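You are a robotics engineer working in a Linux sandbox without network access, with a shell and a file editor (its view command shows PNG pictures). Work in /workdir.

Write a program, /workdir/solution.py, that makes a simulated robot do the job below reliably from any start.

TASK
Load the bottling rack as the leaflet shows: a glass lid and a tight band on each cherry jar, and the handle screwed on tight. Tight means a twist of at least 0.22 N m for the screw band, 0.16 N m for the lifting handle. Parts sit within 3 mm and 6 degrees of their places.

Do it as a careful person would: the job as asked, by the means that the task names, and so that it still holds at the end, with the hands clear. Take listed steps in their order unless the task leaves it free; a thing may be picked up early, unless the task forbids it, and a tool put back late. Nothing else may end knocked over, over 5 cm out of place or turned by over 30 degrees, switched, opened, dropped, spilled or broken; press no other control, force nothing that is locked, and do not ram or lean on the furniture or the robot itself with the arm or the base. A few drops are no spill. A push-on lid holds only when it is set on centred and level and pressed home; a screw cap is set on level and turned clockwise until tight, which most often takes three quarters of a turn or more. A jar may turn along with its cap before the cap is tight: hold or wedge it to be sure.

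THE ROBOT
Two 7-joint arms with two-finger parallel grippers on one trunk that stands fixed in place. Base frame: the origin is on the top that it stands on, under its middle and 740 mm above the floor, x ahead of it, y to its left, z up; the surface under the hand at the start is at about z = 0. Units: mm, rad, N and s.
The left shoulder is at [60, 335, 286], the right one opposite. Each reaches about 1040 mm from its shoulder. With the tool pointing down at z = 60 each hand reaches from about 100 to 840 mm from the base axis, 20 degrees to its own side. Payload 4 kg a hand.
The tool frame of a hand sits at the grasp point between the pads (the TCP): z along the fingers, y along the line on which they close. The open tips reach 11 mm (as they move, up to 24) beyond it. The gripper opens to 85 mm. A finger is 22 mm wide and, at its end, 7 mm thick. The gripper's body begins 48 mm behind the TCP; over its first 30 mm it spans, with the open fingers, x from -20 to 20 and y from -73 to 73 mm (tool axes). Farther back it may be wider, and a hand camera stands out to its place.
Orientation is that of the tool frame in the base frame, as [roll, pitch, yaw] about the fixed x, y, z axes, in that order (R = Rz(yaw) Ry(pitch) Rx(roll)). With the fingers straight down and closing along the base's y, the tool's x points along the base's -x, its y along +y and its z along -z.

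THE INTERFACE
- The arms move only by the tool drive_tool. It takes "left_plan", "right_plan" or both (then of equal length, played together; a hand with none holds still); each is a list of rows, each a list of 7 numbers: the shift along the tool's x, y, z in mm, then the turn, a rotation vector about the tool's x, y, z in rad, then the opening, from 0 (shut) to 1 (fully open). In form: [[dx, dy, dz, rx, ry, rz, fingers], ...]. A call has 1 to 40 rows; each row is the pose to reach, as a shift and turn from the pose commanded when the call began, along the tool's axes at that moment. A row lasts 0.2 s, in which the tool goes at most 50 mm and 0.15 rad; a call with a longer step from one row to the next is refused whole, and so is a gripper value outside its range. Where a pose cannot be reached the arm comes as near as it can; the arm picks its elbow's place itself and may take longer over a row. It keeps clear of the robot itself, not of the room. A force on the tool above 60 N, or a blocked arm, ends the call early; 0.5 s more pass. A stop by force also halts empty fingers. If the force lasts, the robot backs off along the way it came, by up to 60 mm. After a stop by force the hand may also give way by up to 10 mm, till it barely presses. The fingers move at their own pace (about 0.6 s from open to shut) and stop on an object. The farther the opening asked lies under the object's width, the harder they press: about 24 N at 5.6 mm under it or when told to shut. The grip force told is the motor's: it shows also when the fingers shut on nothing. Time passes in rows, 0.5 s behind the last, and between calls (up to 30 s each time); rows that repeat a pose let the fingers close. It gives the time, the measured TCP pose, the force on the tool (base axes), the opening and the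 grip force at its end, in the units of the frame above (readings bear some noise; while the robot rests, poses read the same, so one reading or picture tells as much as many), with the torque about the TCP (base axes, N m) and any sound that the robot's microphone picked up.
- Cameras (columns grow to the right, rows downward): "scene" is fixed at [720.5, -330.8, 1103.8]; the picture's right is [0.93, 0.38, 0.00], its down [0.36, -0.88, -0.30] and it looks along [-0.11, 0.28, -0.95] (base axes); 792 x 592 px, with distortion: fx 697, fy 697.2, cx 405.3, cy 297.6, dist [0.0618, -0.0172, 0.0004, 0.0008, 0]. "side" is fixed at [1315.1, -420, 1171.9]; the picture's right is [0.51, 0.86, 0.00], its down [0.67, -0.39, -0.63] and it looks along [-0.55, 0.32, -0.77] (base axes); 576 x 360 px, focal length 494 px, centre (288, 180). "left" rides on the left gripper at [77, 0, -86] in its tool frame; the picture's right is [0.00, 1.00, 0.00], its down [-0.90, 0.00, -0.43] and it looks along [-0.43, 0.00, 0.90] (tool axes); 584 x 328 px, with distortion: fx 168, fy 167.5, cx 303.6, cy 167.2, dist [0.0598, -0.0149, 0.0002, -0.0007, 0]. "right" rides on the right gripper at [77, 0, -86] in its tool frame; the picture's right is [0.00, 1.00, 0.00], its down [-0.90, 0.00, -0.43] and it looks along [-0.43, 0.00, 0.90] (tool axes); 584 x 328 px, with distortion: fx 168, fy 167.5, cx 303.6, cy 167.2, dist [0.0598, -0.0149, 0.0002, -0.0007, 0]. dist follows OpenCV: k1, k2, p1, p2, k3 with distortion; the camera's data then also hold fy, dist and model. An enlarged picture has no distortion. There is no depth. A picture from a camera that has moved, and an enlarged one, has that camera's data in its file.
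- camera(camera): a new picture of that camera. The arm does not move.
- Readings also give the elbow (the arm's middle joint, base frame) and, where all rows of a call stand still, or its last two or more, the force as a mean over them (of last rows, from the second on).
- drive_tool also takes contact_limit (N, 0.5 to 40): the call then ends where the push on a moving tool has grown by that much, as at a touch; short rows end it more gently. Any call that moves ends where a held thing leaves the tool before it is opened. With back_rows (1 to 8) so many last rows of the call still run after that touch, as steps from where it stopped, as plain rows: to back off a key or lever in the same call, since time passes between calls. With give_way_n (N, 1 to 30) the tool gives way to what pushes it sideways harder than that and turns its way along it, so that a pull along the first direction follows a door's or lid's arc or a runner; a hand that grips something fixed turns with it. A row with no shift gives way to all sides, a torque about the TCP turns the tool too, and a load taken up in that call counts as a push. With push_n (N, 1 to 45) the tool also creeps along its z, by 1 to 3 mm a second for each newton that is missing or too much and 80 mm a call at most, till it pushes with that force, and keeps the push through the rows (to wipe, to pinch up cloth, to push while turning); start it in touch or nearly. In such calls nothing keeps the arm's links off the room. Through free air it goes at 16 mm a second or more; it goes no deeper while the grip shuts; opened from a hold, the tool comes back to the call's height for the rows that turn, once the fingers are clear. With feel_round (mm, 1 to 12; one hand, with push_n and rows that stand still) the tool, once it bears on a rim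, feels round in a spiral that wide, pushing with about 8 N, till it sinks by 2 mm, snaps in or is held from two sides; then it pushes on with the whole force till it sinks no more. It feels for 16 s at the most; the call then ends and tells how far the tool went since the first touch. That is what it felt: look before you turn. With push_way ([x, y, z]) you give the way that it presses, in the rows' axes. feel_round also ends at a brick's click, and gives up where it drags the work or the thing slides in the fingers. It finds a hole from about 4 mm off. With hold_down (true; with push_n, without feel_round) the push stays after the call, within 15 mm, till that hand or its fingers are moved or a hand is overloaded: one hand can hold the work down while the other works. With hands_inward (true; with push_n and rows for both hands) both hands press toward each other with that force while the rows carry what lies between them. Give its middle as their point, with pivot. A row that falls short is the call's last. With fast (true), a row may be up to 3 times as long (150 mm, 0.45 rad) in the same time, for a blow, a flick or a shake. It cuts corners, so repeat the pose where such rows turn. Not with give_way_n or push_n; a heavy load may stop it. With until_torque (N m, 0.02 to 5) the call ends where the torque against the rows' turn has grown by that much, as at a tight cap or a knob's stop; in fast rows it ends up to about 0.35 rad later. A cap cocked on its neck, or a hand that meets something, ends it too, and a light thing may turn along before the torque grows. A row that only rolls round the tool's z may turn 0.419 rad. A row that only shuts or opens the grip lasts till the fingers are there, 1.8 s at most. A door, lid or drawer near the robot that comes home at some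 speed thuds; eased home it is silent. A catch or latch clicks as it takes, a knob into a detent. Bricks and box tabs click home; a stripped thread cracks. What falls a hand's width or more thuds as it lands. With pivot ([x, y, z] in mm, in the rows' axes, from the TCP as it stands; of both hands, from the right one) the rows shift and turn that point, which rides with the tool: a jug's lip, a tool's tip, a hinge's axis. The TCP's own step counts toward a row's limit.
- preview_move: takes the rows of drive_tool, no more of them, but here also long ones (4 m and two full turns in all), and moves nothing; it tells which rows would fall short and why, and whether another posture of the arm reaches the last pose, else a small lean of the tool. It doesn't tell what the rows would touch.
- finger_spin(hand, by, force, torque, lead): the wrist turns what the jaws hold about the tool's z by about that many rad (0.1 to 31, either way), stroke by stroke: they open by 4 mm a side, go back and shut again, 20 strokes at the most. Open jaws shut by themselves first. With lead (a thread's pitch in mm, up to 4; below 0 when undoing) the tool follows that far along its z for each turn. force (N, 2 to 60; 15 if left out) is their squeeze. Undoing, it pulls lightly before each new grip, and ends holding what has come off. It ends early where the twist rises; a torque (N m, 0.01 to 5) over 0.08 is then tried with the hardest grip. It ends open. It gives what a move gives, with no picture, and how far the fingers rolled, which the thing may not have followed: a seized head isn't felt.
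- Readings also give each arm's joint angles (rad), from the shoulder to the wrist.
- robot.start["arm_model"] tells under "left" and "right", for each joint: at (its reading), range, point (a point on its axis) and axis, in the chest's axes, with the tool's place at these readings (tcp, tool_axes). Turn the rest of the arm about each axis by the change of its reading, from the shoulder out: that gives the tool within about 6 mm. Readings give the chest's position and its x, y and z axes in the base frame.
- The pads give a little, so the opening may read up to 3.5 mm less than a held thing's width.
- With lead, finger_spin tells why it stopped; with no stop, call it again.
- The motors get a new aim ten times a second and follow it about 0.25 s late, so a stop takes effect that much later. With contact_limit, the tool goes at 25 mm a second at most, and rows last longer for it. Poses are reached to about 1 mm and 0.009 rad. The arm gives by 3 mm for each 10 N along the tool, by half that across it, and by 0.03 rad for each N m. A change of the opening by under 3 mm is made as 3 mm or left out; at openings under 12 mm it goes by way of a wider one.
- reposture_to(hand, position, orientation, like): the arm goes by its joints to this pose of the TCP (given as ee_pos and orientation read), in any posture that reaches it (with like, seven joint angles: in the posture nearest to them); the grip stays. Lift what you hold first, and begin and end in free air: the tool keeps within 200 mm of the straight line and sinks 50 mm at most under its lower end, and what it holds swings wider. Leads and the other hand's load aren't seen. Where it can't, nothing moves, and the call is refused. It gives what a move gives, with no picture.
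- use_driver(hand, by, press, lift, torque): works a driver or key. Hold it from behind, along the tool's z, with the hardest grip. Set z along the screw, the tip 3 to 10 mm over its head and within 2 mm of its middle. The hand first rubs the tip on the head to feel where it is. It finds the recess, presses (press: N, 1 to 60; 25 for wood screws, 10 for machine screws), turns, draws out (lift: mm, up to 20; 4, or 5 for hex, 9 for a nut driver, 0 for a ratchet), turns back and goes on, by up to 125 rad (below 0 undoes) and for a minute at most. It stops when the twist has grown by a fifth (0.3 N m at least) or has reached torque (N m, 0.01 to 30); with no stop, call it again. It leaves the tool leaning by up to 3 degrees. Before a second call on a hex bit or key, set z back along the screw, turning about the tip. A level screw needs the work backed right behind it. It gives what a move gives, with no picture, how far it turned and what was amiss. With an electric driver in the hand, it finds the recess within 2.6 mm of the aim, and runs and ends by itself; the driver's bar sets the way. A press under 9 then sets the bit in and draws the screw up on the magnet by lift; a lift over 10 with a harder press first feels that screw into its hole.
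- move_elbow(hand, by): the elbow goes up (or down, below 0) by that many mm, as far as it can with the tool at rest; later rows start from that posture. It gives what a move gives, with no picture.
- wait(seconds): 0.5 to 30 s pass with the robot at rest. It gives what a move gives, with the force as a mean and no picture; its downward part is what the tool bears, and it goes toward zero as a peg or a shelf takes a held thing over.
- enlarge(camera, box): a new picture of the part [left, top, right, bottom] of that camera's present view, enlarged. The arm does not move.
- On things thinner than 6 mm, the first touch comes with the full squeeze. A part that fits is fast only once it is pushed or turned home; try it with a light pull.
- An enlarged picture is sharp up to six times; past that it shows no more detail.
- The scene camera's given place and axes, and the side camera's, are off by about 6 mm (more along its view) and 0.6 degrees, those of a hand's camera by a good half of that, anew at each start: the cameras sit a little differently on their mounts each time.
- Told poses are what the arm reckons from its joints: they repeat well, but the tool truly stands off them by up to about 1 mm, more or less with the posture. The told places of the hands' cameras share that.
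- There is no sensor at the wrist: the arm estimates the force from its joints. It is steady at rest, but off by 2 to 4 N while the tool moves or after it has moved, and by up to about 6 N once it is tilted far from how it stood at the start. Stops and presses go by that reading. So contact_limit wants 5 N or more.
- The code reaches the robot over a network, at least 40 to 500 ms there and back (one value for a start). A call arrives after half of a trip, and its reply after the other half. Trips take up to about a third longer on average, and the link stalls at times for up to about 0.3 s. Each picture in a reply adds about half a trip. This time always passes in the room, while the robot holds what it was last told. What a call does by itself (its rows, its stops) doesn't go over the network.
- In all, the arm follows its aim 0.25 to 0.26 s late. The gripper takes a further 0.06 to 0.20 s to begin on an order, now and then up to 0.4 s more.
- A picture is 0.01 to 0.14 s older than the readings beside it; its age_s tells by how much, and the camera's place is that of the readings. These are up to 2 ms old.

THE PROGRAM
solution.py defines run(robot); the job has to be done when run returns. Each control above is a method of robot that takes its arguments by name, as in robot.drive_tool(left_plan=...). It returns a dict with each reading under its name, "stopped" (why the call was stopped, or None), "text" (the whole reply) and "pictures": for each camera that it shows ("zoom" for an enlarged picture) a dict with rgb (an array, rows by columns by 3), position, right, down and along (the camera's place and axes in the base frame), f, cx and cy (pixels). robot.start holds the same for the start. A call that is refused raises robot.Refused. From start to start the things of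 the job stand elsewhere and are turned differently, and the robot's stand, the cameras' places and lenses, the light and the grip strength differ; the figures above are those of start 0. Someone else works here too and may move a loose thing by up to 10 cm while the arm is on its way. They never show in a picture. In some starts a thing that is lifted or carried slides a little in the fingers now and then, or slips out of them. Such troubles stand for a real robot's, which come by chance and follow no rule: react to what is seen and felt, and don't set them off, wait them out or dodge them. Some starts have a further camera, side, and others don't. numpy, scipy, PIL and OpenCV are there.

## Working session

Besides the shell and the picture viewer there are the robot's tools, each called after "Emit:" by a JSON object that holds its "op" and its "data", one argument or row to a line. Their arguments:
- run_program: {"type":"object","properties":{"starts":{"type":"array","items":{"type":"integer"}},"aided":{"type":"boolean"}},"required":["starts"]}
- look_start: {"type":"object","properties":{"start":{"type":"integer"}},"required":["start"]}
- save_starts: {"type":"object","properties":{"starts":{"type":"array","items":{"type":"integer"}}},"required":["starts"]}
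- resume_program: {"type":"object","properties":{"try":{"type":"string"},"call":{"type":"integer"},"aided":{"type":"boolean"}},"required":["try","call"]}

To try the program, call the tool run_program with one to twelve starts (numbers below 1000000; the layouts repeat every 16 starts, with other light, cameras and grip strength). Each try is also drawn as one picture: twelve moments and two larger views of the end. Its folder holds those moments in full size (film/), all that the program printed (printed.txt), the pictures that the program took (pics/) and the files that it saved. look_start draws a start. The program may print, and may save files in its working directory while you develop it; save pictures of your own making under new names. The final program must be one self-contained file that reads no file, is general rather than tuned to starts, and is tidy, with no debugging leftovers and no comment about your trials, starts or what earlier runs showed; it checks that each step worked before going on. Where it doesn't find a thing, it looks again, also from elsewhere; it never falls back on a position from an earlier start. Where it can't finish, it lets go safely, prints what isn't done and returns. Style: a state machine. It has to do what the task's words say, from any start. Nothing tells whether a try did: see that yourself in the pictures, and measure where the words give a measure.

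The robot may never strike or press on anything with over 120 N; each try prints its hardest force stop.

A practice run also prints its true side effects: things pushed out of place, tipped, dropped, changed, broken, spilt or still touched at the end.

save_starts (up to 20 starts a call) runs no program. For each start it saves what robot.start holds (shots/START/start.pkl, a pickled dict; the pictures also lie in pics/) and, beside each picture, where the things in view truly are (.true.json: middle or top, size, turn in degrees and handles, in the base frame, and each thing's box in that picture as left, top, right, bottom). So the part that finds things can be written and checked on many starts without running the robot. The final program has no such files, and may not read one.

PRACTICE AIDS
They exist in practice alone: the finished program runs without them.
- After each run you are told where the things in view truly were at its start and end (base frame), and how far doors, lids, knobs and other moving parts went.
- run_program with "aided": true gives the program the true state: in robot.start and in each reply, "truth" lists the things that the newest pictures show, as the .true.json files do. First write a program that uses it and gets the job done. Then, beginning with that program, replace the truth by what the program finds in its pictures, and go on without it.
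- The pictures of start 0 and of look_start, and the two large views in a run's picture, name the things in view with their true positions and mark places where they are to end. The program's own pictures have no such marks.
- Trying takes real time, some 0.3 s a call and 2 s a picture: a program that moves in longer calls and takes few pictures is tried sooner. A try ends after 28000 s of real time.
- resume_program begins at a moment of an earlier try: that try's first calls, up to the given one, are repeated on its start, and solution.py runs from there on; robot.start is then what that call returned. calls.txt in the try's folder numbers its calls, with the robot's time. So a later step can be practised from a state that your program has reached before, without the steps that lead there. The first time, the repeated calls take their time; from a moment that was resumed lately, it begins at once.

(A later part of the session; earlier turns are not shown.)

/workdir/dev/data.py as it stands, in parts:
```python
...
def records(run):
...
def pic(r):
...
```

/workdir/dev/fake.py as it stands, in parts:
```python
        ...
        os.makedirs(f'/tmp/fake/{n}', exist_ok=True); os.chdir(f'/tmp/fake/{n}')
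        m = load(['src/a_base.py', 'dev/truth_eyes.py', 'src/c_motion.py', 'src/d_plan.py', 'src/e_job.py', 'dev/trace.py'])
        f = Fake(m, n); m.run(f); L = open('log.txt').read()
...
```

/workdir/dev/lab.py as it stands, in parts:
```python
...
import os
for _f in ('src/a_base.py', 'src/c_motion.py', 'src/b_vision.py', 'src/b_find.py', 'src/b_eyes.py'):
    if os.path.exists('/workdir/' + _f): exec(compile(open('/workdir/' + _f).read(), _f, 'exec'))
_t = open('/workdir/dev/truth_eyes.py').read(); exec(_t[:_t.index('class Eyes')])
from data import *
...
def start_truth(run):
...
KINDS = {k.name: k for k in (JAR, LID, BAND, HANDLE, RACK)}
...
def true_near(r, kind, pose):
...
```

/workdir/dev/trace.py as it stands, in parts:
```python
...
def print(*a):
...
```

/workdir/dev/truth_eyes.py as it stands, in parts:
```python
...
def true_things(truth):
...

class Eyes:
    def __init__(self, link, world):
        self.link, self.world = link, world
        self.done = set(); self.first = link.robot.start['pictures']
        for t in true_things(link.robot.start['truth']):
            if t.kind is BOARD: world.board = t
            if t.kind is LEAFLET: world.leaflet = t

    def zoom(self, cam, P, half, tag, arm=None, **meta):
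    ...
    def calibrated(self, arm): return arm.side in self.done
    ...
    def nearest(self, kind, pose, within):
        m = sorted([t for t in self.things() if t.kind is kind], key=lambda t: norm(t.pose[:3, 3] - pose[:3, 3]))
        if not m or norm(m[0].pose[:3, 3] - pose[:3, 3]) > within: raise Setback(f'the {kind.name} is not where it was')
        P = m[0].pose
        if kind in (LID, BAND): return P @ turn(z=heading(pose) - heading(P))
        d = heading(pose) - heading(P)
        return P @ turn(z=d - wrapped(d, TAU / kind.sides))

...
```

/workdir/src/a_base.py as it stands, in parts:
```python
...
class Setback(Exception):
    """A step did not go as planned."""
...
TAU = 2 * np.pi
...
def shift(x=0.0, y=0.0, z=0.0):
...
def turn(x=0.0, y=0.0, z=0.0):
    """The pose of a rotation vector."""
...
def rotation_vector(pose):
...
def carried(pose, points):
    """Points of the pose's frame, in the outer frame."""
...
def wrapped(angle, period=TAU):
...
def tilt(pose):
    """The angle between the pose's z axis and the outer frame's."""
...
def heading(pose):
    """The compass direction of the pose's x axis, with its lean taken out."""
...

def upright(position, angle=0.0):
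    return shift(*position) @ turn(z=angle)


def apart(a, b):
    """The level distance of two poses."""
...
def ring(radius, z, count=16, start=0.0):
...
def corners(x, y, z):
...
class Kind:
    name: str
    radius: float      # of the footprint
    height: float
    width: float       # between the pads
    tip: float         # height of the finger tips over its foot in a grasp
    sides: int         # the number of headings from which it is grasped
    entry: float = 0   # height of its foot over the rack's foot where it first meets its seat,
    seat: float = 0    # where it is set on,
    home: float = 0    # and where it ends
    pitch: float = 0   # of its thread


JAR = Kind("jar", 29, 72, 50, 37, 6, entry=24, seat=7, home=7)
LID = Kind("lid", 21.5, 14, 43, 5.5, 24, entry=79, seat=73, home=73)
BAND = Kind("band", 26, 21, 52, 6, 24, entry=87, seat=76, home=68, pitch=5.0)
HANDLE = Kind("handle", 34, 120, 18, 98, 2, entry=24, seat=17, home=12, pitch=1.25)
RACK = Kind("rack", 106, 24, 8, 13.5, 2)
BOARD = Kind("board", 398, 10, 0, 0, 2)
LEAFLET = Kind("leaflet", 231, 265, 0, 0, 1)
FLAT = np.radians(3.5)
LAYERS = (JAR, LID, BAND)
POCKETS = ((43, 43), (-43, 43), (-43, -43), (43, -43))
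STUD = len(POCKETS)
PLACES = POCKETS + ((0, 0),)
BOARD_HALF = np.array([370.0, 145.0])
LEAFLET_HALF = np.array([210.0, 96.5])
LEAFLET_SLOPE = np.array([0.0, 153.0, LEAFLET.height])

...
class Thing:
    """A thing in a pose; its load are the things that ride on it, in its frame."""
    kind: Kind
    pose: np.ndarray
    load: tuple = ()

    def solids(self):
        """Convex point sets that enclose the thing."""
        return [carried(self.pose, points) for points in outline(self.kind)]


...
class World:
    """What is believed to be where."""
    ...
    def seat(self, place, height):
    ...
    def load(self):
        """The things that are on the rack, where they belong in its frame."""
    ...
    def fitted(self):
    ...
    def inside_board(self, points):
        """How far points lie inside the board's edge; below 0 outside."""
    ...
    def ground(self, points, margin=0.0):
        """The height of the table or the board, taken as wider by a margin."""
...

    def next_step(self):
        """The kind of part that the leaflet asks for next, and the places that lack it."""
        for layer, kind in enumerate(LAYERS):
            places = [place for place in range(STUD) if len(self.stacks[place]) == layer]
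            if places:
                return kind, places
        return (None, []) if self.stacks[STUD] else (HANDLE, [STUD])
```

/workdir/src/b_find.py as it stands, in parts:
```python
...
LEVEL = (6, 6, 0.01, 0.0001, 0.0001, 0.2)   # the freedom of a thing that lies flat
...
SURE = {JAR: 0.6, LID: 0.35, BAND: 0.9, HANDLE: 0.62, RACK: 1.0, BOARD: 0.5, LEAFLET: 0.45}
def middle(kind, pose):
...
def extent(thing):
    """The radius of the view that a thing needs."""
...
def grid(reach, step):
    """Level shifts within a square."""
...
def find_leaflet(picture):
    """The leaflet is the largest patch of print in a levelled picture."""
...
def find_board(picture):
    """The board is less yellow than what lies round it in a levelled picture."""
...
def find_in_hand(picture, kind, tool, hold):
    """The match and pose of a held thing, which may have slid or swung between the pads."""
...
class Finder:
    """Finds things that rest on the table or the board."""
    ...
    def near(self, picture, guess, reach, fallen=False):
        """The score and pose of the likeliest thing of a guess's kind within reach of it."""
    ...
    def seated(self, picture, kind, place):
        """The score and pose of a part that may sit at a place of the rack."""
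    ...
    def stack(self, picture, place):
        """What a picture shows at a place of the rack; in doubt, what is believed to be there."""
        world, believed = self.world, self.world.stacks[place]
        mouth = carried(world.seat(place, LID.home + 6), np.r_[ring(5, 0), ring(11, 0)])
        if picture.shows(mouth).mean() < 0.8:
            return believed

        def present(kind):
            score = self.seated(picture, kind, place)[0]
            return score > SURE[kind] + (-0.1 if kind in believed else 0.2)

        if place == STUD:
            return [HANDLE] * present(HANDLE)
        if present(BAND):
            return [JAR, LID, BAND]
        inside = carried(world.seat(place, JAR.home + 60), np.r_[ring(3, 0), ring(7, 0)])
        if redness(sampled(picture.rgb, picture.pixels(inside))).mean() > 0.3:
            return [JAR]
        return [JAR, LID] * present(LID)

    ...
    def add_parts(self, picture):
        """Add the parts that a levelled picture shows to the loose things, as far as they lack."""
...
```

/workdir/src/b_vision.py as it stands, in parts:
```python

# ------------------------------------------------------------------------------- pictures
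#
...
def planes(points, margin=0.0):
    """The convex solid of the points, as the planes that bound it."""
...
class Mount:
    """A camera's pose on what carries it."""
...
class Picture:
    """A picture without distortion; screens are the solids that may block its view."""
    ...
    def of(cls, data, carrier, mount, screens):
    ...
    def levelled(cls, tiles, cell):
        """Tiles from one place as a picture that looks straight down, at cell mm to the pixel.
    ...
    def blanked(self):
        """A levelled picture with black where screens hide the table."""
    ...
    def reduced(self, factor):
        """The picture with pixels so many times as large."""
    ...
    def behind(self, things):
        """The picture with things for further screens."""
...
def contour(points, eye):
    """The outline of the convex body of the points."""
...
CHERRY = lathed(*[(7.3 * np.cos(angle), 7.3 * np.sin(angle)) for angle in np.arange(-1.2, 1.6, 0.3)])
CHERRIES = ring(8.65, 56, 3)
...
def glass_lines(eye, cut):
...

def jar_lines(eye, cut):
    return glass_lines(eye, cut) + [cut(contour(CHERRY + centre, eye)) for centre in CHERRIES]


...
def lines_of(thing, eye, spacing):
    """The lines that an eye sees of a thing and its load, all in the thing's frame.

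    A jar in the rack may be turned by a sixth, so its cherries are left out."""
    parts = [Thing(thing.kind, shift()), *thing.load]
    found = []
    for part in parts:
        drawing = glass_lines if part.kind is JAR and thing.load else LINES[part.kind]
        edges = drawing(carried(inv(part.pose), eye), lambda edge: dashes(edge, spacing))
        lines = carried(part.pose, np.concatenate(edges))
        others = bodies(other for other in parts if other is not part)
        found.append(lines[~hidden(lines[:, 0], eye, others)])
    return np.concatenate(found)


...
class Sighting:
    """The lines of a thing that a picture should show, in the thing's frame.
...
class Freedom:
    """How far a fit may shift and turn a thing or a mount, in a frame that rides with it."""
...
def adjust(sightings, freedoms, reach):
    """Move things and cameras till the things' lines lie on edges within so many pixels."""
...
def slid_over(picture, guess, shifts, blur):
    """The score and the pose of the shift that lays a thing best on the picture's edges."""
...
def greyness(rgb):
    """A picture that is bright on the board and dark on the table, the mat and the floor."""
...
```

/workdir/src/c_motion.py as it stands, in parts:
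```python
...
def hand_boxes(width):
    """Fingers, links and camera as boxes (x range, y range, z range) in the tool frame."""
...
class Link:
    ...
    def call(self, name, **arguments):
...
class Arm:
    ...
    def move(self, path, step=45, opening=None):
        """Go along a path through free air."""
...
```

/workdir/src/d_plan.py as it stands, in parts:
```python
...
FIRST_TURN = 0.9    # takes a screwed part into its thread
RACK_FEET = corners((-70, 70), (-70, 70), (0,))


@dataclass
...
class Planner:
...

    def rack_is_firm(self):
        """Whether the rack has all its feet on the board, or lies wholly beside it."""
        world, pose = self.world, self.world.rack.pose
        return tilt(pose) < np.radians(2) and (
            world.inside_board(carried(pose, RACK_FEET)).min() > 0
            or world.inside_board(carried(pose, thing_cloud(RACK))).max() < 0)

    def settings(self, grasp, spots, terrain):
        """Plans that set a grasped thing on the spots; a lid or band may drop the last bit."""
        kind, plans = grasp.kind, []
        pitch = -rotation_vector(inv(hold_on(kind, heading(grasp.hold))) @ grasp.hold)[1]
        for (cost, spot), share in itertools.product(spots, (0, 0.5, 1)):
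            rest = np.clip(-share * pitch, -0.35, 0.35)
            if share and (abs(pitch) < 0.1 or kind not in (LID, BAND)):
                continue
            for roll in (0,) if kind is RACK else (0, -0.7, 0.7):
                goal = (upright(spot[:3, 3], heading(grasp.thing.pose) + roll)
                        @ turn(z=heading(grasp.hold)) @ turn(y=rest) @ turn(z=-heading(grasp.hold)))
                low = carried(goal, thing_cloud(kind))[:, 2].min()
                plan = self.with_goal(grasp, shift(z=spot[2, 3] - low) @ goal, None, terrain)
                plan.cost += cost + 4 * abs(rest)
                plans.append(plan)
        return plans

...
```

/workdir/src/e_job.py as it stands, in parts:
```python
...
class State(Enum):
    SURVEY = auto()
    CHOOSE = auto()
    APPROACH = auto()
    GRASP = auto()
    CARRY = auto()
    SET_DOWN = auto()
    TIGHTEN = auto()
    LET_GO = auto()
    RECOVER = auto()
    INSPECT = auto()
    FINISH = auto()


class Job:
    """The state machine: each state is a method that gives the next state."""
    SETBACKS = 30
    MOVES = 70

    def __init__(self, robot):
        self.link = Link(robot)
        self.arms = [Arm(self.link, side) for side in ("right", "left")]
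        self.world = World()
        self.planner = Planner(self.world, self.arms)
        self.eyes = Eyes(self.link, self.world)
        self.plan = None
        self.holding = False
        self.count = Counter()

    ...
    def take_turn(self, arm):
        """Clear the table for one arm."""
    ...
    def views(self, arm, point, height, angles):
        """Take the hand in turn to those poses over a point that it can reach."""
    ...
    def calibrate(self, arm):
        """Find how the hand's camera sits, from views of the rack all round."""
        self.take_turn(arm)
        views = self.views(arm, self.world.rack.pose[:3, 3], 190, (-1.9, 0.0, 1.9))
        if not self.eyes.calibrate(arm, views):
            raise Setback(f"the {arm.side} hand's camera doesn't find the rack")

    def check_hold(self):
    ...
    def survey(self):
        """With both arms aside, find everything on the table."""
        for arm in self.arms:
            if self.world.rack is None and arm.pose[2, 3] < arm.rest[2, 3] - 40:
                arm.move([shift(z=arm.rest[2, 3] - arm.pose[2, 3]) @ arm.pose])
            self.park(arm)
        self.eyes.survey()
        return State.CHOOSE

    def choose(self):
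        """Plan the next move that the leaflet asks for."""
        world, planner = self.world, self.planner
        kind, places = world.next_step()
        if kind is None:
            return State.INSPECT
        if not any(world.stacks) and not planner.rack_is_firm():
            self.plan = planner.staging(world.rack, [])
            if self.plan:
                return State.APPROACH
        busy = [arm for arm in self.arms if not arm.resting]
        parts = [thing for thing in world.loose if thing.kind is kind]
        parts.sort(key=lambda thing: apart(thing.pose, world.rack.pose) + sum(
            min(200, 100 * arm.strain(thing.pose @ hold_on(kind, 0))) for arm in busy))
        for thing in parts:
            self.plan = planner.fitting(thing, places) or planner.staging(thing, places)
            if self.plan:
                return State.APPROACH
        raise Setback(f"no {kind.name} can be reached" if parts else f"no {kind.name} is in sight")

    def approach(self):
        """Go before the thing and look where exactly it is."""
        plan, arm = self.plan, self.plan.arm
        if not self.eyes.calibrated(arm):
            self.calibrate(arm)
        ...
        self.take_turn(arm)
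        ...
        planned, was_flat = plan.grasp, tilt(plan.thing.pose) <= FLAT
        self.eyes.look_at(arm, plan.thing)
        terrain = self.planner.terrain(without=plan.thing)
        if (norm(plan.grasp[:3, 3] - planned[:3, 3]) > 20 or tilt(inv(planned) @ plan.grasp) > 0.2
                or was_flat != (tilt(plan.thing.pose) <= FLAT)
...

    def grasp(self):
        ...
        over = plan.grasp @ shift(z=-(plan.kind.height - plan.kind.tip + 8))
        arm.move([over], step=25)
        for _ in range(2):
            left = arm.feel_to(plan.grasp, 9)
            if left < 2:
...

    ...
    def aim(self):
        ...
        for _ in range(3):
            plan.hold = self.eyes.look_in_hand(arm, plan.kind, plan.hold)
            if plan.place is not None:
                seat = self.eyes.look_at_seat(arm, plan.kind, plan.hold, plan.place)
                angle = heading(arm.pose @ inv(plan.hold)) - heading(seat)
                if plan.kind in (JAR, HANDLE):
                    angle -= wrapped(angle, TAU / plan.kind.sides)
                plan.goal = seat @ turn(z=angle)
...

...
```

```bash
cd /workdir && cat > src/b_eyes.py <<'E'


# ------------------------------------------------------------------------------- cameras

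def told_pose(data):
    axes = np.column_stack([data[axis] for axis in ("right", "down", "along")])
    return shift(*data["position"]) @ turn(*rotation_vector(axes))


class Camera:
    """The scene camera, or the one that rides on an arm."""

    def __init__(self, link, arms, arm=None):
        self.link, self.arms, self.arm = link, arms, arm
        self.name = arm.side if arm else "scene"
        self.lens = link.robot.start["pictures"][self.name]
        self.size = np.array(self.lens["rgb"].shape[1::-1])
        self.mount = Mount(inv(self.carrier) @ told_pose(self.lens))
        self.calibrated = False

    @property
    def carrier(self):
        return self.arm.pose if self.arm else shift()

    def screens(self):
        """The parts of the robot that may be in the way."""
        solids = [solid for arm in self.arms if arm is not self.arm for solid in arm.solids()]
        solids.append(np.r_[ring(50, 0, 8), ring(50, 330, 8)])
        if self.arm:
            boxes = hand_boxes(self.arm.width)[:6]
            solids += [carried(self.arm.pose, corners(*box)) for box in boxes]
        return [planes(solid, 1.0) for solid in solids]

    def enlarged(self, centre, share):
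        """A picture of a share of the view round a pixel."""
        half = self.size * np.clip(share, 1 / 6, 1) / 2
        centre = np.clip(centre, half, self.size - half)
        box = np.rint(np.r_[centre - half, centre + half]).astype(int).tolist()
        data = self.link.call("enlarge", camera=self.name, box=box)["pictures"]["zoom"]
        return Picture.of(data, self.carrier, self.mount, self.screens())

    def close_up(self, point, radius):
        """A picture of what lies within a radius of a point."""
        local = carried(inv(self.carrier @ self.mount.pose), point)
        ray, lens = local[:2] / max(local[2], 1), self.lens
        bend = np.polyval([*lens.get("dist", (0, 0))[1::-1], 1], min(ray @ ray, 2.5))
        return self.enlarged(lens["f"] * bend * ray + (lens["cx"], lens["cy"]),
                             2 * radius * lens["f"] / max(local[2], 1) / self.size[1])

    def overview(self):
        """A sharp, levelled picture of the whole view."""
        return Picture.levelled([self.enlarged(self.size * spot, 0.38)
                                 for spot in itertools.product((0, 0.5, 1), repeat=2)], 2 / 3)


class Eyes:
    """Takes pictures and keeps the belief about the world up to date."""

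    def __init__(self, link, arms, world):
        self.world, self.finder = world, Finder(world)
        self.scene = Camera(link, arms)
        self.cameras = {arm: Camera(link, arms, arm) for arm in arms}
        self.overview = None
        self.rack_seen = False

    @property
    def sees_all(self):
        world = self.world
        return self.rack_seen and world.leaflet and not any(map(world.missing, PARTS))

    def survey(self):
        """Forget the loose things and find them anew with the scene camera."""
        self.overview = self.scene.overview()
        self.world.loose, self.rack_seen = [], False
        self.read(self.overview)

    def search(self, arm):
        """Look for what is lacking with a hand's camera."""
        self.read(self.cameras[arm].overview())

    def read(self, picture):
        """Find in a levelled picture whatever is not known yet."""
        world, finder = self.world, self.finder

        def sure(kind, score, pose):
            return Thing(kind, pose) if score > SURE[kind] else None

        if not world.leaflet:
            world.leaflet = sure(LEAFLET, *find_leaflet(picture.reduced(3).blanked()))
        picture = picture.behind([world.leaflet] if world.leaflet else [])
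        if not world.board:
            world.board = sure(BOARD, *find_board(picture.reduced(3).blanked()))
        if world.board and not self.rack_seen:
            rack = sure(RACK, *finder.rack(picture))
            if rack:
                world.rack, self.rack_seen = rack, True
                for place in range(len(PLACES)):
                    world.stacks[place] = finder.stack(picture, place)
        if self.rack_seen:
            finder.add_parts(picture)

    def view(self, arm, point, radius, without=None):
        """A close-up with the things round about for screens, but for one."""
        things = [thing for thing in self.world.things() if thing is not without]
        return self.cameras[arm].close_up(point, radius).behind(
            thing for thing in things if apart(thing.pose, shift(*point)) < thing.kind.radius + 150)

    def calibrate(self, arm, views):
        """Fit the hand's camera and the rack to pictures from several views of the rack."""
        world, camera = self.world, self.cameras[arm]
        pictures = [camera.close_up(middle(RACK, world.rack.pose), 120).behind(world.loose)
                    for _ in views]
        if len(pictures) < 2:
            raise Setback(f"the {arm.side} arm gets no good views of the rack")
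        rack, mount = Thing(RACK, world.rack.pose, world.load()), camera.mount.pose
        rack.pose = self.finder.near(pictures[len(pictures) // 2], rack, 22)[1]
        leaning = not world.is_flat(rack.pose)
        for reach in (12, 3, 2):
            rack.pose = world.settled(rack.pose, leaning)
            sightings = [Sighting(picture, rack) for picture in pictures]
            adjust(sightings, [Freedom(camera.mount, (4, 4, 5, 0.01, 0.01, 0.01)), Freedom(
                rack, (10, 10, 0.01, 0.05, 0.05, 0.1) if leaning else LEVEL)], reach)
        if min(sighting.match() for sighting in sightings) < 0.7:
            camera.mount.pose = mount
            raise Setback(f"the {arm.side} hand's camera doesn't find the rack")
        camera.calibrated = True
        if not self.scene.calibrated:
            self.align_scene(rack)
        world.rack.pose = rack.pose

    def align_scene(self, rack):
        """Correct the scene camera by where the rack truly is, and read its overview again."""
        world, picture = self.world, self.overview
        told, offset = picture.pose, shift(*(rack.pose - world.rack.pose)[:2, 3])
        picture.mount.pose = inv(picture.carrier) @ offset @ told
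        world.board.pose = offset @ world.board.pose
        small = picture.behind(world.things()).reduced(2)
        for reach in (8, 2):
            adjust([Sighting(picture.behind(world.loose), rack),
                    Sighting(replace(small, rgb=greyness(small.rgb)), world.board)],
                   [Freedom(picture.mount, (3, 3, 10, 0.003, 0.003, 0.007)),
                    Freedom(world.board, LEVEL)], reach)
        self.scene.mount.pose = picture.pose @ inv(told) @ self.scene.mount.pose
        self.scene.calibrated = True
        for thing in world.loose + [world.leaflet] * bool(world.leaflet):
            thing.pose = offset @ thing.pose
            score, pose = (0, None) if thing is world.leaflet else self.finder.near(picture, thing, 6)
            if score > SURE[thing.kind]:
                thing.pose = pose

    def look_at(self, arm, thing, reach):
        """Correct the pose of a thing before the hand; it keeps the side that it turns to it."""
        kind = thing.kind
        picture = self.view(arm, middle(kind, thing.pose), extent(thing) + reach / 2, without=thing)
        score, pose = self.finder.near(picture, thing, reach)
        if score < SURE[kind]:
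            raise Setback(f"the {kind.name} is not where it was")
        angle = heading(thing.pose) - heading(pose)
        thing.pose = pose @ turn(z=angle - (0 if kind.round else wrapped(angle, TAU / kind.sides)))

    def look_in_hand(self, arm, kind, hold):
        """The tool's pose in the frame of the thing that it holds."""
        expected = arm.pose @ inv(hold)
        picture = self.cameras[arm].close_up(carried(expected, (0, 0, 0.55 * kind.height)),
                                             extent(Thing(kind, expected)) - 6)
        score, pose = find_in_hand(picture, kind, arm.pose, hold)
        if score < 0.25:
            raise Setback(f"the {kind.name} doesn't sit in the fingers as it should")
        angle = heading(inv(pose) @ expected)
        angle -= 0 if kind.round else wrapped(angle, TAU / kind.sides)
        return inv(pose @ turn(z=angle)) @ arm.pose

    def look_at_seat(self, arm, held, place):
        """Where the held part is to be set on: in the rack, or on the jar as it stands there."""
        world, kind = self.world, held.kind
        picture = self.cameras[arm].close_up(world.seat(place, 0.7 * kind.seat)[:3, 3], 100)
        picture = picture.behind([held, *world.loose_but(held)])
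        rack = Thing(RACK, world.rack.pose, world.load())
        _, rack.pose = slid_over(picture, rack, grid(9, 1.5), 1.2)
        match, pose = fitted(picture, rack, (3, 3, 0.01, 0.0001, 0.0001, 0.05), shift(), 2)
        if match < 0.55:
            raise Setback("the rack is not where it was")
        world.rack.pose = pose
        if kind not in (LID, BAND):
            return world.seat(place, kind.seat)
        others = [thing for thing in world.fitted() if apart(thing.pose, world.seat(place, 0)) > 1]
        jar = Thing(JAR, world.seat(place, JAR.home), tuple(
            Thing(part, shift(z=part.home - JAR.home)) for part in world.stacks[place][1:]), True)
        _, pose = fitted(picture.behind(others), jar, (0.5, 0.5, 0.01, 0.0001, 0.0001, 0.02),
                         shift(), 1.5)
        return pose @ shift(z=kind.seat - JAR.home)

    def sits_right(self, arm, place):
        """Whether the part that was last fitted at a place sits there squarely."""
        kind = self.world.stacks[place][-1]
        home = self.world.seat(place, kind.home)
        picture = self.cameras[arm].close_up(middle(kind, home), 75)
        score, pose = self.finder.seated(picture, kind, place)
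        error = inv(home) @ pose
        return score > SURE[kind] + 0.1 and norm(error[:3, 3]) < 3.5 and tilt(error) < 0.1
E
python3 - <<'E'
p='src/a_base.py'; s=open(p).read()
s=s.replace('''    pitch: float = 0   # of its thread
''','''    pitch: float = 0   # of its thread

    @property
    def round(self):
        return self.sides > 6
''')
s=s.replace('''POCKETS = (''','''PARTS = LAYERS + (HANDLE,)
POCKETS = (''',1)
s=s.replace('''LEAFLET_HALF = np.array([210.0, 96.5])
''','''RACK_FEET = corners((-70, 70), (-70, 70), (0,))
LEAFLET_HALF = np.array([210.0, 96.5])
''')
s=s.replace('''    def next_step''','''    def is_flat(self, rack):
        """Whether a rack in a pose has all its feet on the board, or lies wholly beside it."""
        return tilt(rack) < np.radians(2) and (
            self.inside_board(carried(rack, RACK_FEET)).min() > 0
            or self.inside_board(carried(rack, RACK_FEET * 8 / 7)).max() < 0)

    def settled(self, rack, leaning):
        """The pose of a rack, brought down on the ground."""
        feet = carried(rack, RACK_FEET)
        if leaning:
            return shift(z=(self.ground(feet) - feet[:, 2]).max()) @ rack
        return upright((*rack[:2, 3], self.ground(rack[:3, 3])), heading(rack))

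    def next_step''')
open(p,'w').write(s)
p='src/d_plan.py'; s=open(p).read()
s=s.replace('RACK_FEET = corners((-70, 70), (-70, 70), (0,))\n','')
a=s.index('    def rack_is_firm'); b=s.index('    def settings'); s=s[:a]+s[b:]
open(p,'w').write(s)

p='src/b_vision.py'; s=open(p).read()
s=s.replace('''def jar_lines(eye, cut):
    return glass_lines(eye, cut) + [cut(contour(CHERRY + centre, eye)) for centre in CHERRIES]
''','''def jar_lines(eye, cut):
    return glass_lines(eye, cut) + [cut(contour(CHERRY + centre, eye)) for centre in CHERRIES]
''')
s=s.replace('''    A jar in the rack may be turned by a sixth, so its cherries are left out."""
    parts = [Thing(thing.kind, shift()), *thing.load]
''','''    Jars that belong to a load may be turned by a sixth, so their cherries are left out."""
    parts = [Thing(thing.kind, shift()), *(thing.load or ())]
''').replace("glass_lines if part.kind is JAR and thing.load else","glass_lines if part.kind is JAR and thing.load is not None else")
open(p,'w').write(s)
p='src/a_base.py'; s=open(p).read()
s=s.replace("    load: tuple = ()\n","    load: tuple = None\n")
open(p,'w').write(s)
p='src/b_eyes.py'; s=open(p).read()
s=s.replace("world.stacks[place][1:]), True)","world.stacks[place][1:]))")
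s=s.replace("        picture = picture.behind([held, *world.loose_but(held)])\n","        picture = picture.behind([held])\n")
open(p,'w').write(s)

p='src/e_job.py'; s=open(p).read()
s=s.replace("Eyes(self.link, self.world)","Eyes(self.link, self.arms, self.world)")
s=s.replace('''        views = self.views(arm, self.world.rack.pose[:3, 3], 190, (-1.9, 0.0, 1.9))
        if not self.eyes.calibrate(arm, views):
            raise Setback(f"the {arm.side} hand's camera doesn't find the rack")
''','''        self.eyes.calibrate(arm, self.views(arm, self.world.rack.pose[:3, 3], 190, (-1.9, 0, 1.9)))
''')
s=s.replace('''        self.eyes.survey()
        return State.CHOOSE
''','''        self.eyes.survey()
        return State.CHOOSE if self.eyes.sees_all else State.SEARCH

    def search(self):
        """Look for what the scene camera misses with the hands, from places over the table."""
        self.count["searches"] += 1
        for arm in self.arms:
            if not self.eyes.sees_all:
                self.eyes.search(arm)
        for arm, distance in itertools.product(self.arms, (300, 600)):
            if not self.eyes.sees_all and self.count["searches"] <= self.SEARCHES:
                self.take_turn(arm)
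                point = np.array([distance, arm.shoulder[1] / 3, 0])
                for _ in self.views(arm, point, 330, (0,)):
                    self.eyes.search(arm)
        if not self.eyes.rack_seen:
            raise Setback("the rack is not in sight")
        return State.CHOOSE
''',1)
s=s.replace("    CHOOSE = auto()\n","    SEARCH = auto()\n    CHOOSE = auto()\n").replace("    MOVES = 70\n","    MOVES = 70\n    SEARCHES = 3\n")
s=s.replace("not planner.rack_is_firm()","not world.is_flat(world.rack.pose)")
s=s.replace("if not self.eyes.calibrated(arm):","if not self.eyes.cameras[arm].calibrated:")
s=s.replace('''        self.eyes.look_at(arm, plan.thing)
        terrain''','''        self.eyes.look_at(arm, plan.thing, 16)
        terrain''')
s=s.replace('''        arm.move([over], step=25)
''','''        arm.move([over], step=25)
        self.eyes.look_at(arm, plan.thing, 4)
''')
s=s.replace('''            self.eyes.look_at(arm, plan.thing)
            return State.CHOOSE
''','''            self.eyes.look_at(arm, plan.thing, 16)
            if plan.kind is RACK:
                self.calibrate(arm)
            return State.CHOOSE
''')
s=s.replace('''            plan.hold = self.eyes.look_in_hand(arm, plan.kind, plan.hold)
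''','''            if plan.kind is not RACK:
                plan.hold = self.eyes.look_in_hand(arm, plan.kind, plan.hold)
''')
s=s.replace("seat = self.eyes.look_at_seat(arm, plan.kind, plan.hold, plan.place)","held = Thing(plan.kind, arm.pose @ inv(plan.hold))\n                seat = self.eyes.look_at_seat(arm, held, plan.place)")
s=s.replace("angle = heading(arm.pose @ inv(plan.hold)) - heading(seat)","angle = heading(held.pose) - heading(seat)")
s=s.replace("if plan.kind in (JAR, HANDLE):\n                    angle -=","if not plan.kind.round:\n                    angle -=")
open(p,'w').write(s)
E
cat > dev/record.py <<'E'

# ---- development only: records pictures and compares what is found with the truth
import pickle
_REC = []; _CTX = {}
def _truth(link):
    try: return true_things(link.readings['truth']) if 'truth' in link.readings else None
    except Exception: return None
def _err(link, kind, pose):
    T = _truth(link); T = [t for t in T or [] if t.kind is kind]
    if not T: return ''
    t = min(T, key=lambda t: norm(middle(kind, t.pose) - middle(kind, pose)))
    h = 0 if kind.round else np.degrees(wrapped(heading(pose) - heading(t.pose), TAU / max(kind.sides, 2)))
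    return 'err %s tilt %.0f/%.0f yaw %.1f' % ((middle(kind, pose) - middle(kind, t.pose)).round(1), np.degrees(tilt(pose)), np.degrees(tilt(t.pose)), h)
_enl = Camera.enlarged
def _enlarged(self, centre, share):
    p = _enl(self, centre, share); w = _CTX['eyes'].world; d = self.link.readings['pictures']['zoom']
    _REC.append(dict(_CTX['meta'], cam=self.name, t=self.link.readings['t'], truth=self.link.readings.get('truth'), pic={k: v for k, v in d.items() if k != 'rgb'}, tool=self.carrier,
                     width=self.arm.width if self.arm else None, mount=self.mount.pose, screens=p.screens, stacks=[[k.name for k in s] for s in w.stacks],
                     world=[(t.kind.name, t.pose.copy()) for t in [w.board, w.leaflet, w.rack] + w.loose if t]))
    pickle.dump(_REC, open('record.pkl', 'wb')); return p
Camera.enlarged = _enlarged
_SC = []
def _scored(owner, name):
    f = getattr(owner, name) if owner else globals()[name]
    def g(*a, **k):
        r = f(*a, **k); _SC.append('%.2f' % r[0]); return r
    setattr(owner, name, g) if owner else globals().__setitem__(name, g)
_scored(Finder, 'near'); _scored(Finder, 'seated'); _scored(None, 'find_in_hand'); _scored(None, 'fitted')
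def _watched(name, tag, meta, report):
    f = getattr(Eyes, name)
    def g(self, *a):
        _CTX.update(eyes=self, meta=dict(meta(self, *a), tag=tag)); _SC.clear()
        try: r = f(self, *a)
        except Setback: print('    ~', tag, 'FAILED', _SC[-2:]); raise
        print('    ~', tag, report(self, self.scene.link, r, *a)); return r
    setattr(Eyes, name, g)
def _world(e, L, r, *a):
    w = e.world; T = _truth(L); s = 'stacks %s loose %s' % ([len(x) for x in w.stacks], ' '.join(t.kind.name[0] + ('%.0f' % np.degrees(tilt(t.pose)) if tilt(t.pose) > FLAT else '') for t in w.loose))
    if w.rack: s += ' rack %s %.0f' % (w.rack.pose[:3, 3].round(1), np.degrees(heading(w.rack.pose)))
    if w.board: s += ' board %s' % w.board.pose[:2, 3].round(1)
    return s + (' NO LEAFLET' if not w.leaflet else '')
_watched('survey', 'survey', lambda e: {}, _world)
_watched('search', 'search', lambda e, arm: {}, _world)
_watched('calibrate', 'calib', lambda e, arm, v: {}, lambda e, L, r, arm, v: _err(L, RACK, e.world.rack.pose) + ' ' + _world(e, L, r))
_watched('look_at', 'look', lambda e, arm, t, reach: dict(kind=t.kind.name, guess=t.pose.copy(), reach=reach), lambda e, L, r, arm, t, reach: '%s %s moved %.1f tilt %.0f %s' % (t.kind.name, _SC[-1], norm(t.pose[:3, 3] - _CTX['meta']['guess'][:3, 3]), np.degrees(tilt(t.pose)), _err(L, t.kind, t.pose)))
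_watched('look_in_hand', 'held', lambda e, arm, k, hold: dict(kind=k.name, guess=arm.pose @ inv(hold)), lambda e, L, r, arm, k, hold: '%s slid %s %.0f %s' % (_SC[-1], ((inv(r) - inv(hold))[:3, 3]).round(1), np.degrees(tilt(r @ inv(hold))), _err(L, k, arm.pose @ inv(r))))
_watched('look_at_seat', 'seat', lambda e, arm, held, place: dict(kind=held.kind.name, place=place, guess=held.pose), lambda e, L, r, arm, held, place: '%s jar %s %s' % (_SC, (inv(e.world.seat(place, 0)) @ r)[:2, 3].round(1), _err(L, JAR, r @ shift(z=JAR.home - held.kind.seat)) if held.kind.round else _err(L, RACK, e.world.rack.pose)))
_watched('sits_right', 'placed', lambda e, arm, place: dict(kind=e.world.stacks[place][-1].name, place=place), lambda e, L, r, arm, place: '%s %s' % (r, _SC[-1]))
E
python3 - <<'E'
s=open('/workdir/dev/truth_eyes.py').read(); open('/workdir/dev/truth_things.py','w').write(s[:s.index('class Eyes')])
E
cat > dev/build.sh <<'E'
#!/bin/bash
cd /workdir
P="src/a_base.py src/c_motion.py src/b_vision.py src/b_find.py src/b_eyes.py src/d_plan.py src/e_job.py"
case $1 in
 dev) cat $P dev/trace.py dev/truth_things.py dev/record.py > solution.py;;
 final) cat $P > solution.py;;
esac
python3 -m py_compile solution.py && wc -l solution.py
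E
dev/build.sh dev; echo "Job.MOVES = 1" >> solution.py; python3 -m pyflakes solution.py 2>&1 | head
```

```text
2194 solution.py
python3.13: No module named pyflakes
```

Emit:
{"op": "run_program", "data": {
  "starts": [0],
  "aided": true
}}

```text
start 0: the program ran to its end; ended at 24 s after 18 calls; force stops 0; side effects: none; picture: runs/013_start0/film.png
truly, at the start (base frame, mm): bottling rack middle [430.0, -44.0, 22.0], turned 0.0 degrees; cherry jar middle [107.0, 71.0, 46.0], turned 56.0 degrees; glass seal lid middle [509.0, 102.0, 17.0], turned 84.0 degrees; cherry jar middle [399.0, 88.0, 46.0], turned 8.0 degrees; glass seal lid middle [476.0, -176.0, 14.0], turned 173.0 degrees; cherry jar middle [130.0, -84.0, 46.0], turned 0.0 degrees; glass seal lid middle [691.0, 86.0, 17.0], turned 85.0 degrees; cherry jar middle [240.0, -84.0, 46.0], turned 0.0 degrees; glass seal lid middle [670.0, 10.0, 17.0], turned 4.0 degrees; screw band middle [668.0, -119.0, 21.0], turned 0.0 degrees; screw band middle [799.0, 99.0, 20.0], turned 155.0 degrees; screw band middle [806.0, -9.0, 19.0], turned 99.0 degrees; screw band middle [756.0, -119.0, 21.0], turned 0.0 degrees; lifting handle middle [580.0, 71.0, 70.0], turned 0.0 degrees; bottling board middle [430.0, -24.0, 11.0], turned 0.0 degrees; bottling rack leaflet middle [773.0, 260.0, 133.0], turned 0.0 degrees
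truly, at the end (base frame, mm): bottling rack middle [430.0, -44.0, 22.0], turned 0.0 degrees; cherry jar middle [107.0, 71.0, 46.0], turned 56.0 degrees; glass seal lid middle [509.0, 102.0, 17.0], turned 84.0 degrees; cherry jar middle [399.0, 88.0, 46.0], turned 8.0 degrees; glass seal lid middle [476.0, -176.0, 14.0], turned 173.0 degrees; cherry jar middle [130.0, -84.0, 46.0], turned 0.0 degrees; glass seal lid middle [691.0, 86.0, 17.0], turned 85.0 degrees; cherry jar middle [240.0, -84.0, 46.0], turned 0.0 degrees; glass seal lid middle [670.0, 10.0, 17.0], turned 4.0 degrees; screw band middle [668.0, -119.0, 21.0], turned 0.0 degrees; screw band middle [799.0, 99.0, 20.0], turned 155.0 degrees; screw band middle [806.0, -9.0, 19.0], turned 99.0 degrees; screw band middle [756.0, -119.0, 21.0], turned 0.0 degrees; lifting handle middle [580.0, 71.0, 70.0], turned 0.0 degrees
CRASH
           ~~~~~~~~~~~^~~~~~~~~~~~~~
```

```bash
cd /workdir && tail -22 runs/013_start0/log.txt | cut -c1-200
```

```text
    ~~~~~~~~~~~~~~^^
  File "solution.py", line 1757, in run
    state = getattr(self, state.name.lower())()
  File "solution.py", line 2072, in g
    return f(self, *a, **k)
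  File "solution.py", line 1825, in survey
    self.eyes.survey()
    ~~~~~~~~~~~~~~~~^^
  File "solution.py", line 2179, in g
    try: r = f(self, *a)
             ~^^^^^^^^^^
  File "solution.py", line 1358, in survey
    self.read(self.overview)
    ~~~~~~~~~^^^^^^^^^^^^^^^
  File "solution.py", line 1381, in read
    world.stacks[place] = finder.stack(picture, place)
                          ~~~~~~~~~~~~^^^^^^^^^^^^^^^^
  File "solution.py", line 1256, in stack
    return [JAR, LID] * present(LID)
           ~~~~~~~~~~~^~~~~~~~~~~~~~
TypeError: can't multiply sequence by non-int of type 'numpy.bool'
```

```bash
cd /workdir && python3 - <<'E'
p='src/b_find.py'; s=open(p).read()
s=s.replace("return [HANDLE] * present(HANDLE)","return [HANDLE] if present(HANDLE) else []").replace("return [JAR, LID] * present(LID)","return [JAR, LID] if present(LID) else []")
open(p,'w').write(s)
E
cat >> dev/lab.py <<'E'
def shown(r):
    """A picture recorded by the real eyes."""
    return Picture.of(pic(r), r['tool'], Mount(r['mount']), r['screens'])
def believed(r):
    w = World(stacks=[[KINDS[k] for k in s] for s in r['stacks']])
    for n, p in r['world']:
        if n in ('board', 'leaflet', 'rack'): setattr(w, n, Thing({'board': BOARD, 'leaflet': LEAFLET, 'rack': RACK}[n], p))
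        else: w.loose.append(Thing(KINDS[n], p))
    return w
def overviews(run):
    R = [r for r in records(run) if r['tag'] in ('survey', 'search')]
    for k in range(0, len(R) - 8, 9): yield Picture.levelled([shown(r) for r in R[k:k + 9]], 2 / 3), R[k]
def bare_eyes(w):
    e = Eyes.__new__(Eyes); e.world, e.finder, e.rack_seen = w, Finder(w), False; return e
E
cat > /tmp/s9.py <<'E'
exec(open('/workdir/dev/lab.py').read())
import types
run='013_start0'; start_truth(run)
P,r=next(overviews(run)); e=bare_eyes(World()); t0=time.time(); e.read(P); w=e.world; T=true_things(r['truth'])
print(time.time()-t0,w.stacks,[(t.kind.name,t.pose[:3,3].round().tolist()) for t in w.loose])
e.overview=P; e.scene=types.SimpleNamespace(mount=Mount()); t0=time.time(); e.align_scene(Thing(RACK,[t for t in T if t.kind is RACK][0].pose,())); print(time.time()-t0)
for t in w.loose+[w.board]:
    tr=true_near(dict(truth=r['truth']),t.kind,t.pose) if t.kind is not BOARD else Thing(BOARD,true_things.board); print(t.kind.name,error(t.kind,tr.pose,t.pose).round(1),end='; ')
E
OMP_NUM_THREADS=1 python3 /tmp/s9.py
```

```text
18.605961799621582 [[], [], [], [], []] [('jar', [239.0, -90.0, 10.0]), ('jar', [129.0, -90.0, 10.0]), ('jar', [399.0, 84.0, 10.0]), ('jar', [105.0, 66.0, 10.0]), ('band', [759.0, -123.0, 10.0]), ('band', [671.0, -123.0, 10.0]), ('band', [800.0, 96.0, 10.0]), ('band', [805.0, -12.0, 10.0]), ('lid', [478.0, -177.0, 9.0]), ('lid', [510.0, 98.0, 10.0]), ('lid', [693.0, 83.0, 10.0]), ('lid', [672.0, 5.0, 10.0]), ('handle', [581.0, 67.0, 10.0])]
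2.9237918853759766
jar [-0.9  0.1 -0.   0.   0.3]; jar [-1.2  0.2 -0.1  0.3 -0.1]; jar [-0.4  0.7  0.   0.   0.4]; jar [-1.4  0.7 -0.1  0.5  0.4]; band [ 0.9 -0.3 -0.   0.   0. ]; band [ 0.6 -0.3 -0.   0.   0. ]; band [ 1.4  0.6 -0.5  2.2  0. ]; band [ 0.5 -0.2  0.5  0.1  0. ]; lid [0.3 0.2 1.1 1.7 0. ]; lid [0.4 0.3 0.  0.  0. ]; lid [ 0.8  0.2 -0.   0.   0. ]; lid [ 1.  -1.3  0.   0.   0. ]; handle [ 0.4  0.2 -0.   0.2  0. ]; board [ 0.1  0.1 -0.   0.   0. ]; 
```

```bash
cd /workdir && dev/build.sh dev; echo "Job.MOVES = 2" >> solution.py
```

```text
2194 solution.py
```

Emit:
{"op": "run_program", "data": {
  "starts": [0],
  "aided": true
}}

```text
start 0: the program ran to its end; ended at 111 s after 61 calls; force stops 0; side effects: none; picture: runs/014_start0/film.png
truly, at the start (base frame, mm): bottling rack middle [430.0, -44.0, 22.0], turned 0.0 degrees; cherry jar middle [107.0, 71.0, 46.0], turned 56.0 degrees; glass seal lid middle [509.0, 102.0, 17.0], turned 84.0 degrees; cherry jar middle [399.0, 88.0, 46.0], turned 8.0 degrees; glass seal lid middle [476.0, -176.0, 14.0], turned 173.0 degrees; cherry jar middle [130.0, -84.0, 46.0], turned 0.0 degrees; glass seal lid middle [691.0, 86.0, 17.0], turned 85.0 degrees; cherry jar middle [240.0, -84.0, 46.0], turned 0.0 degrees; glass seal lid middle [670.0, 10.0, 17.0], turned 4.0 degrees; screw band middle [668.0, -119.0, 21.0], turned 0.0 degrees; screw band middle [799.0, 99.0, 20.0], turned 155.0 degrees; screw band middle [806.0, -9.0, 19.0], turned 99.0 degrees; screw band middle [756.0, -119.0, 21.0], turned 0.0 degrees; lifting handle middle [580.0, 71.0, 70.0], turned 0.0 degrees; bottling board middle [430.0, -24.0, 11.0], turned 0.0 degrees; bottling rack leaflet middle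 [773.0, 260.0, 133.0], turned 0.0 degrees
truly, at the end (base frame, mm): bottling rack middle [430.0, -44.0, 22.0], turned 0.0 degrees; cherry jar middle [474.0, -1.0, 53.0], turned 60.0 degrees; glass seal lid middle [509.0, 102.0, 17.0], turned 84.0 degrees; cherry jar middle [473.0, -86.0, 53.0], turned 0.0 degrees; glass seal lid middle [476.0, -176.0, 14.0], turned 173.0 degrees; cherry jar middle [130.0, -84.0, 46.0], turned 0.0 degrees; glass seal lid middle [691.0, 86.0, 17.0], turned 85.0 degrees; cherry jar middle [240.0, -84.0, 46.0], turned 0.0 degrees; glass seal lid middle [670.0, 10.0, 17.0], turned 4.0 degrees; screw band middle [668.0, -119.0, 21.0], turned 0.0 degrees; screw band middle [800.0, 100.0, 19.0], turned 154.0 degrees; screw band middle [806.0, -9.0, 19.0], turned 99.0 degrees; screw band middle [756.0, -119.0, 21.0], turned 0.0 degrees; lifting handle middle [580.0, 71.0, 70.0], turned 0.0 degrees; bottling board middle [430.0, -24.0, 11.0], turned 0.0 degrees
Not done: 2 x jar
```

```bash
cd /workdir && cut -c1-170 runs/014_start0/log.txt | tail -40
```

```text
    ~ survey stacks [0, 0, 0, 0, 0] loose j j j j b b b12 b21 l32 l l l h rack [431.  -49.   11.4] 0 board [429.9 -28.5]
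[0 +21 cpu 19.3] survey 
[21 +0 cpu 0.1] choose right jar at [399.  84.  10.] tilt 0 -> 3 [474. -92.  18.] pitch 0 cost 0.2
    ~ calib err [ 0.2  0.3 -0. ] tilt 0/0 yaw 0.1 stacks [0, 0, 0, 0, 0] loose j j j j b b b12 b21 l33 l l l h rack [430.2 -43.7  10. ] 0 board [430.4 -23.6]
[21 +36 cpu 3.7] approach z 190.0 w 85.1 F [-0. -0. -0.] Tz 0.04 q [-0.1  0.9 -1.4  1.6  0.9  1.4  1.2]
[57 +0 cpu 0.1] choose right jar at [399.  89.  10.] tilt 0 -> 3 [473. -87.  17.] pitch 0 cost 0.2
    ~ look jar 1.17 moved 1.2 tilt 0 err [ 0.1 -0.   0.3] tilt 0/0 yaw 0.4
[57 +6 cpu 1.0] approach z 147.5 w 62.4 F [ 2. -1.  0.] Tz 0.14 q [ 0.3  1.  -1.2  1.4  0.9  1.4  0.7]
    ~ look jar 1.02 moved 0.4 tilt 0 err [0.5 0.  0.2] tilt 0/0 yaw 0.2
[64 +8 cpu 0.6] grasp z 68.3 w 49.9 F [1. 1. 1.] Tz 0.26 q [ 0.4  1.1 -1.1  1.5  1.   1.2  0.6]
[72 +3 cpu 0.0] carry z 101.0 w 49.9 F [ 0.  1. -2.] Tz 0.02 q [-0.1  1.  -1.2  1.7  1.   1.2  0.8]
    ~ held 0.64 slid [-0.8  0.   0.3] 0 err [ 0.4 -0.9 -0.4] tilt 0/0 yaw 0.3
    ~ seat ['1.01'] jar [0. 0.] err [0. 0. 0.] tilt 0/0 yaw -0.1
[75 +4 cpu 0.5] set_down z 75.3 w 49.9 F [ 2. -0. -2.] Tz 0.14 q [-0.1  1.  -1.1  1.7  1.   1.2  0.7]
    ~ placed True 1.21
[80 +3 cpu 0.1] let_go z 155.5 w 62.4 F [ 1.  0. -1.] Tz 0.03 q [-0.1  0.9 -1.2  1.6  0.9  1.3  0.8]
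[82 +0 cpu 0.1] choose right jar at [105.  72.  10.] tilt 0 -> 0 [473.  -1.  17.] pitch 0 cost 0.9
    ~ look jar 1.28 moved 1.1 tilt 0 err [-0.6  0.2 -0.3] tilt 0/0 yaw 0.5
[82 +6 cpu 0.9] approach z 149.3 w 62.4 F [ 1. -1. -1.] Tz 0.04 q [ 1.   0.5 -0.7  1.9  0.4  0.9 -1.9]
    ~ look jar 1.26 moved 0.5 tilt 0 err [-0.5  0.1  0.2] tilt 0/0 yaw 0.3
[88 +8 cpu 0.2] grasp z 68.4 w 49.9 F [2. 0. 1.] Tz 0.08 q [ 1.1  0.7 -0.6  2.   0.6  0.7 -2. ]
[96 +5 cpu 0.0] carry z 100.4 w 49.9 F [ 1.  0. -2.] Tz 0.09 q [ 0.3  0.8 -0.6  1.5  0.6  1.  -1.1]
    ~ held 0.56 slid [-0.5 -0.   0.3] 0 err [-0.9 -0.4  0. ] tilt 0/0 yaw -0.3
    ~ seat ['0.82'] jar [-0. -0.] err [-0.3  0.1  0. ] tilt 0/0 yaw -0.1
[100 +4 cpu 0.5] set_down z 75.4 w 49.9 F [ 1.  1. -2.] Tz 0.15 q [ 0.3  0.9 -0.6  1.5  0.6  1.  -1.1]
    ~ placed True 1.20
[105 +3 cpu 0.1] let_go z 155.9 w 62.4 F [ 0.  1. -2.] Tz -0.03 q [ 0.3  0.8 -0.7  1.4  0.5  1.1 -1. ]
[108 +0 cpu 0.1] choose right jar at [239. -84.  10.] tilt 0 -> 1 [387.  -1.  17.] pitch 0 cost 1.7
    ~ look jar 1.25 moved 0.0 tilt 0 err [-0.5  0.1  0. ] tilt 0/0 yaw 0.1
[108 +3 cpu 0.2] approach z 148.4 w 62.4 F [ 2.  2. -1.] Tz 0.12 q [ 0.3  0.3 -0.8  2.2  0.4  0.8 -1.3]
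Not done: 2 x jar
[111 +0 cpu 0.0] finish z 148.4 w 62.4 F [ 2.  2. -1.] Tz 0.12 q [ 0.3  0.3 -0.8  2.2  0.4  0.8 -1.3]
```

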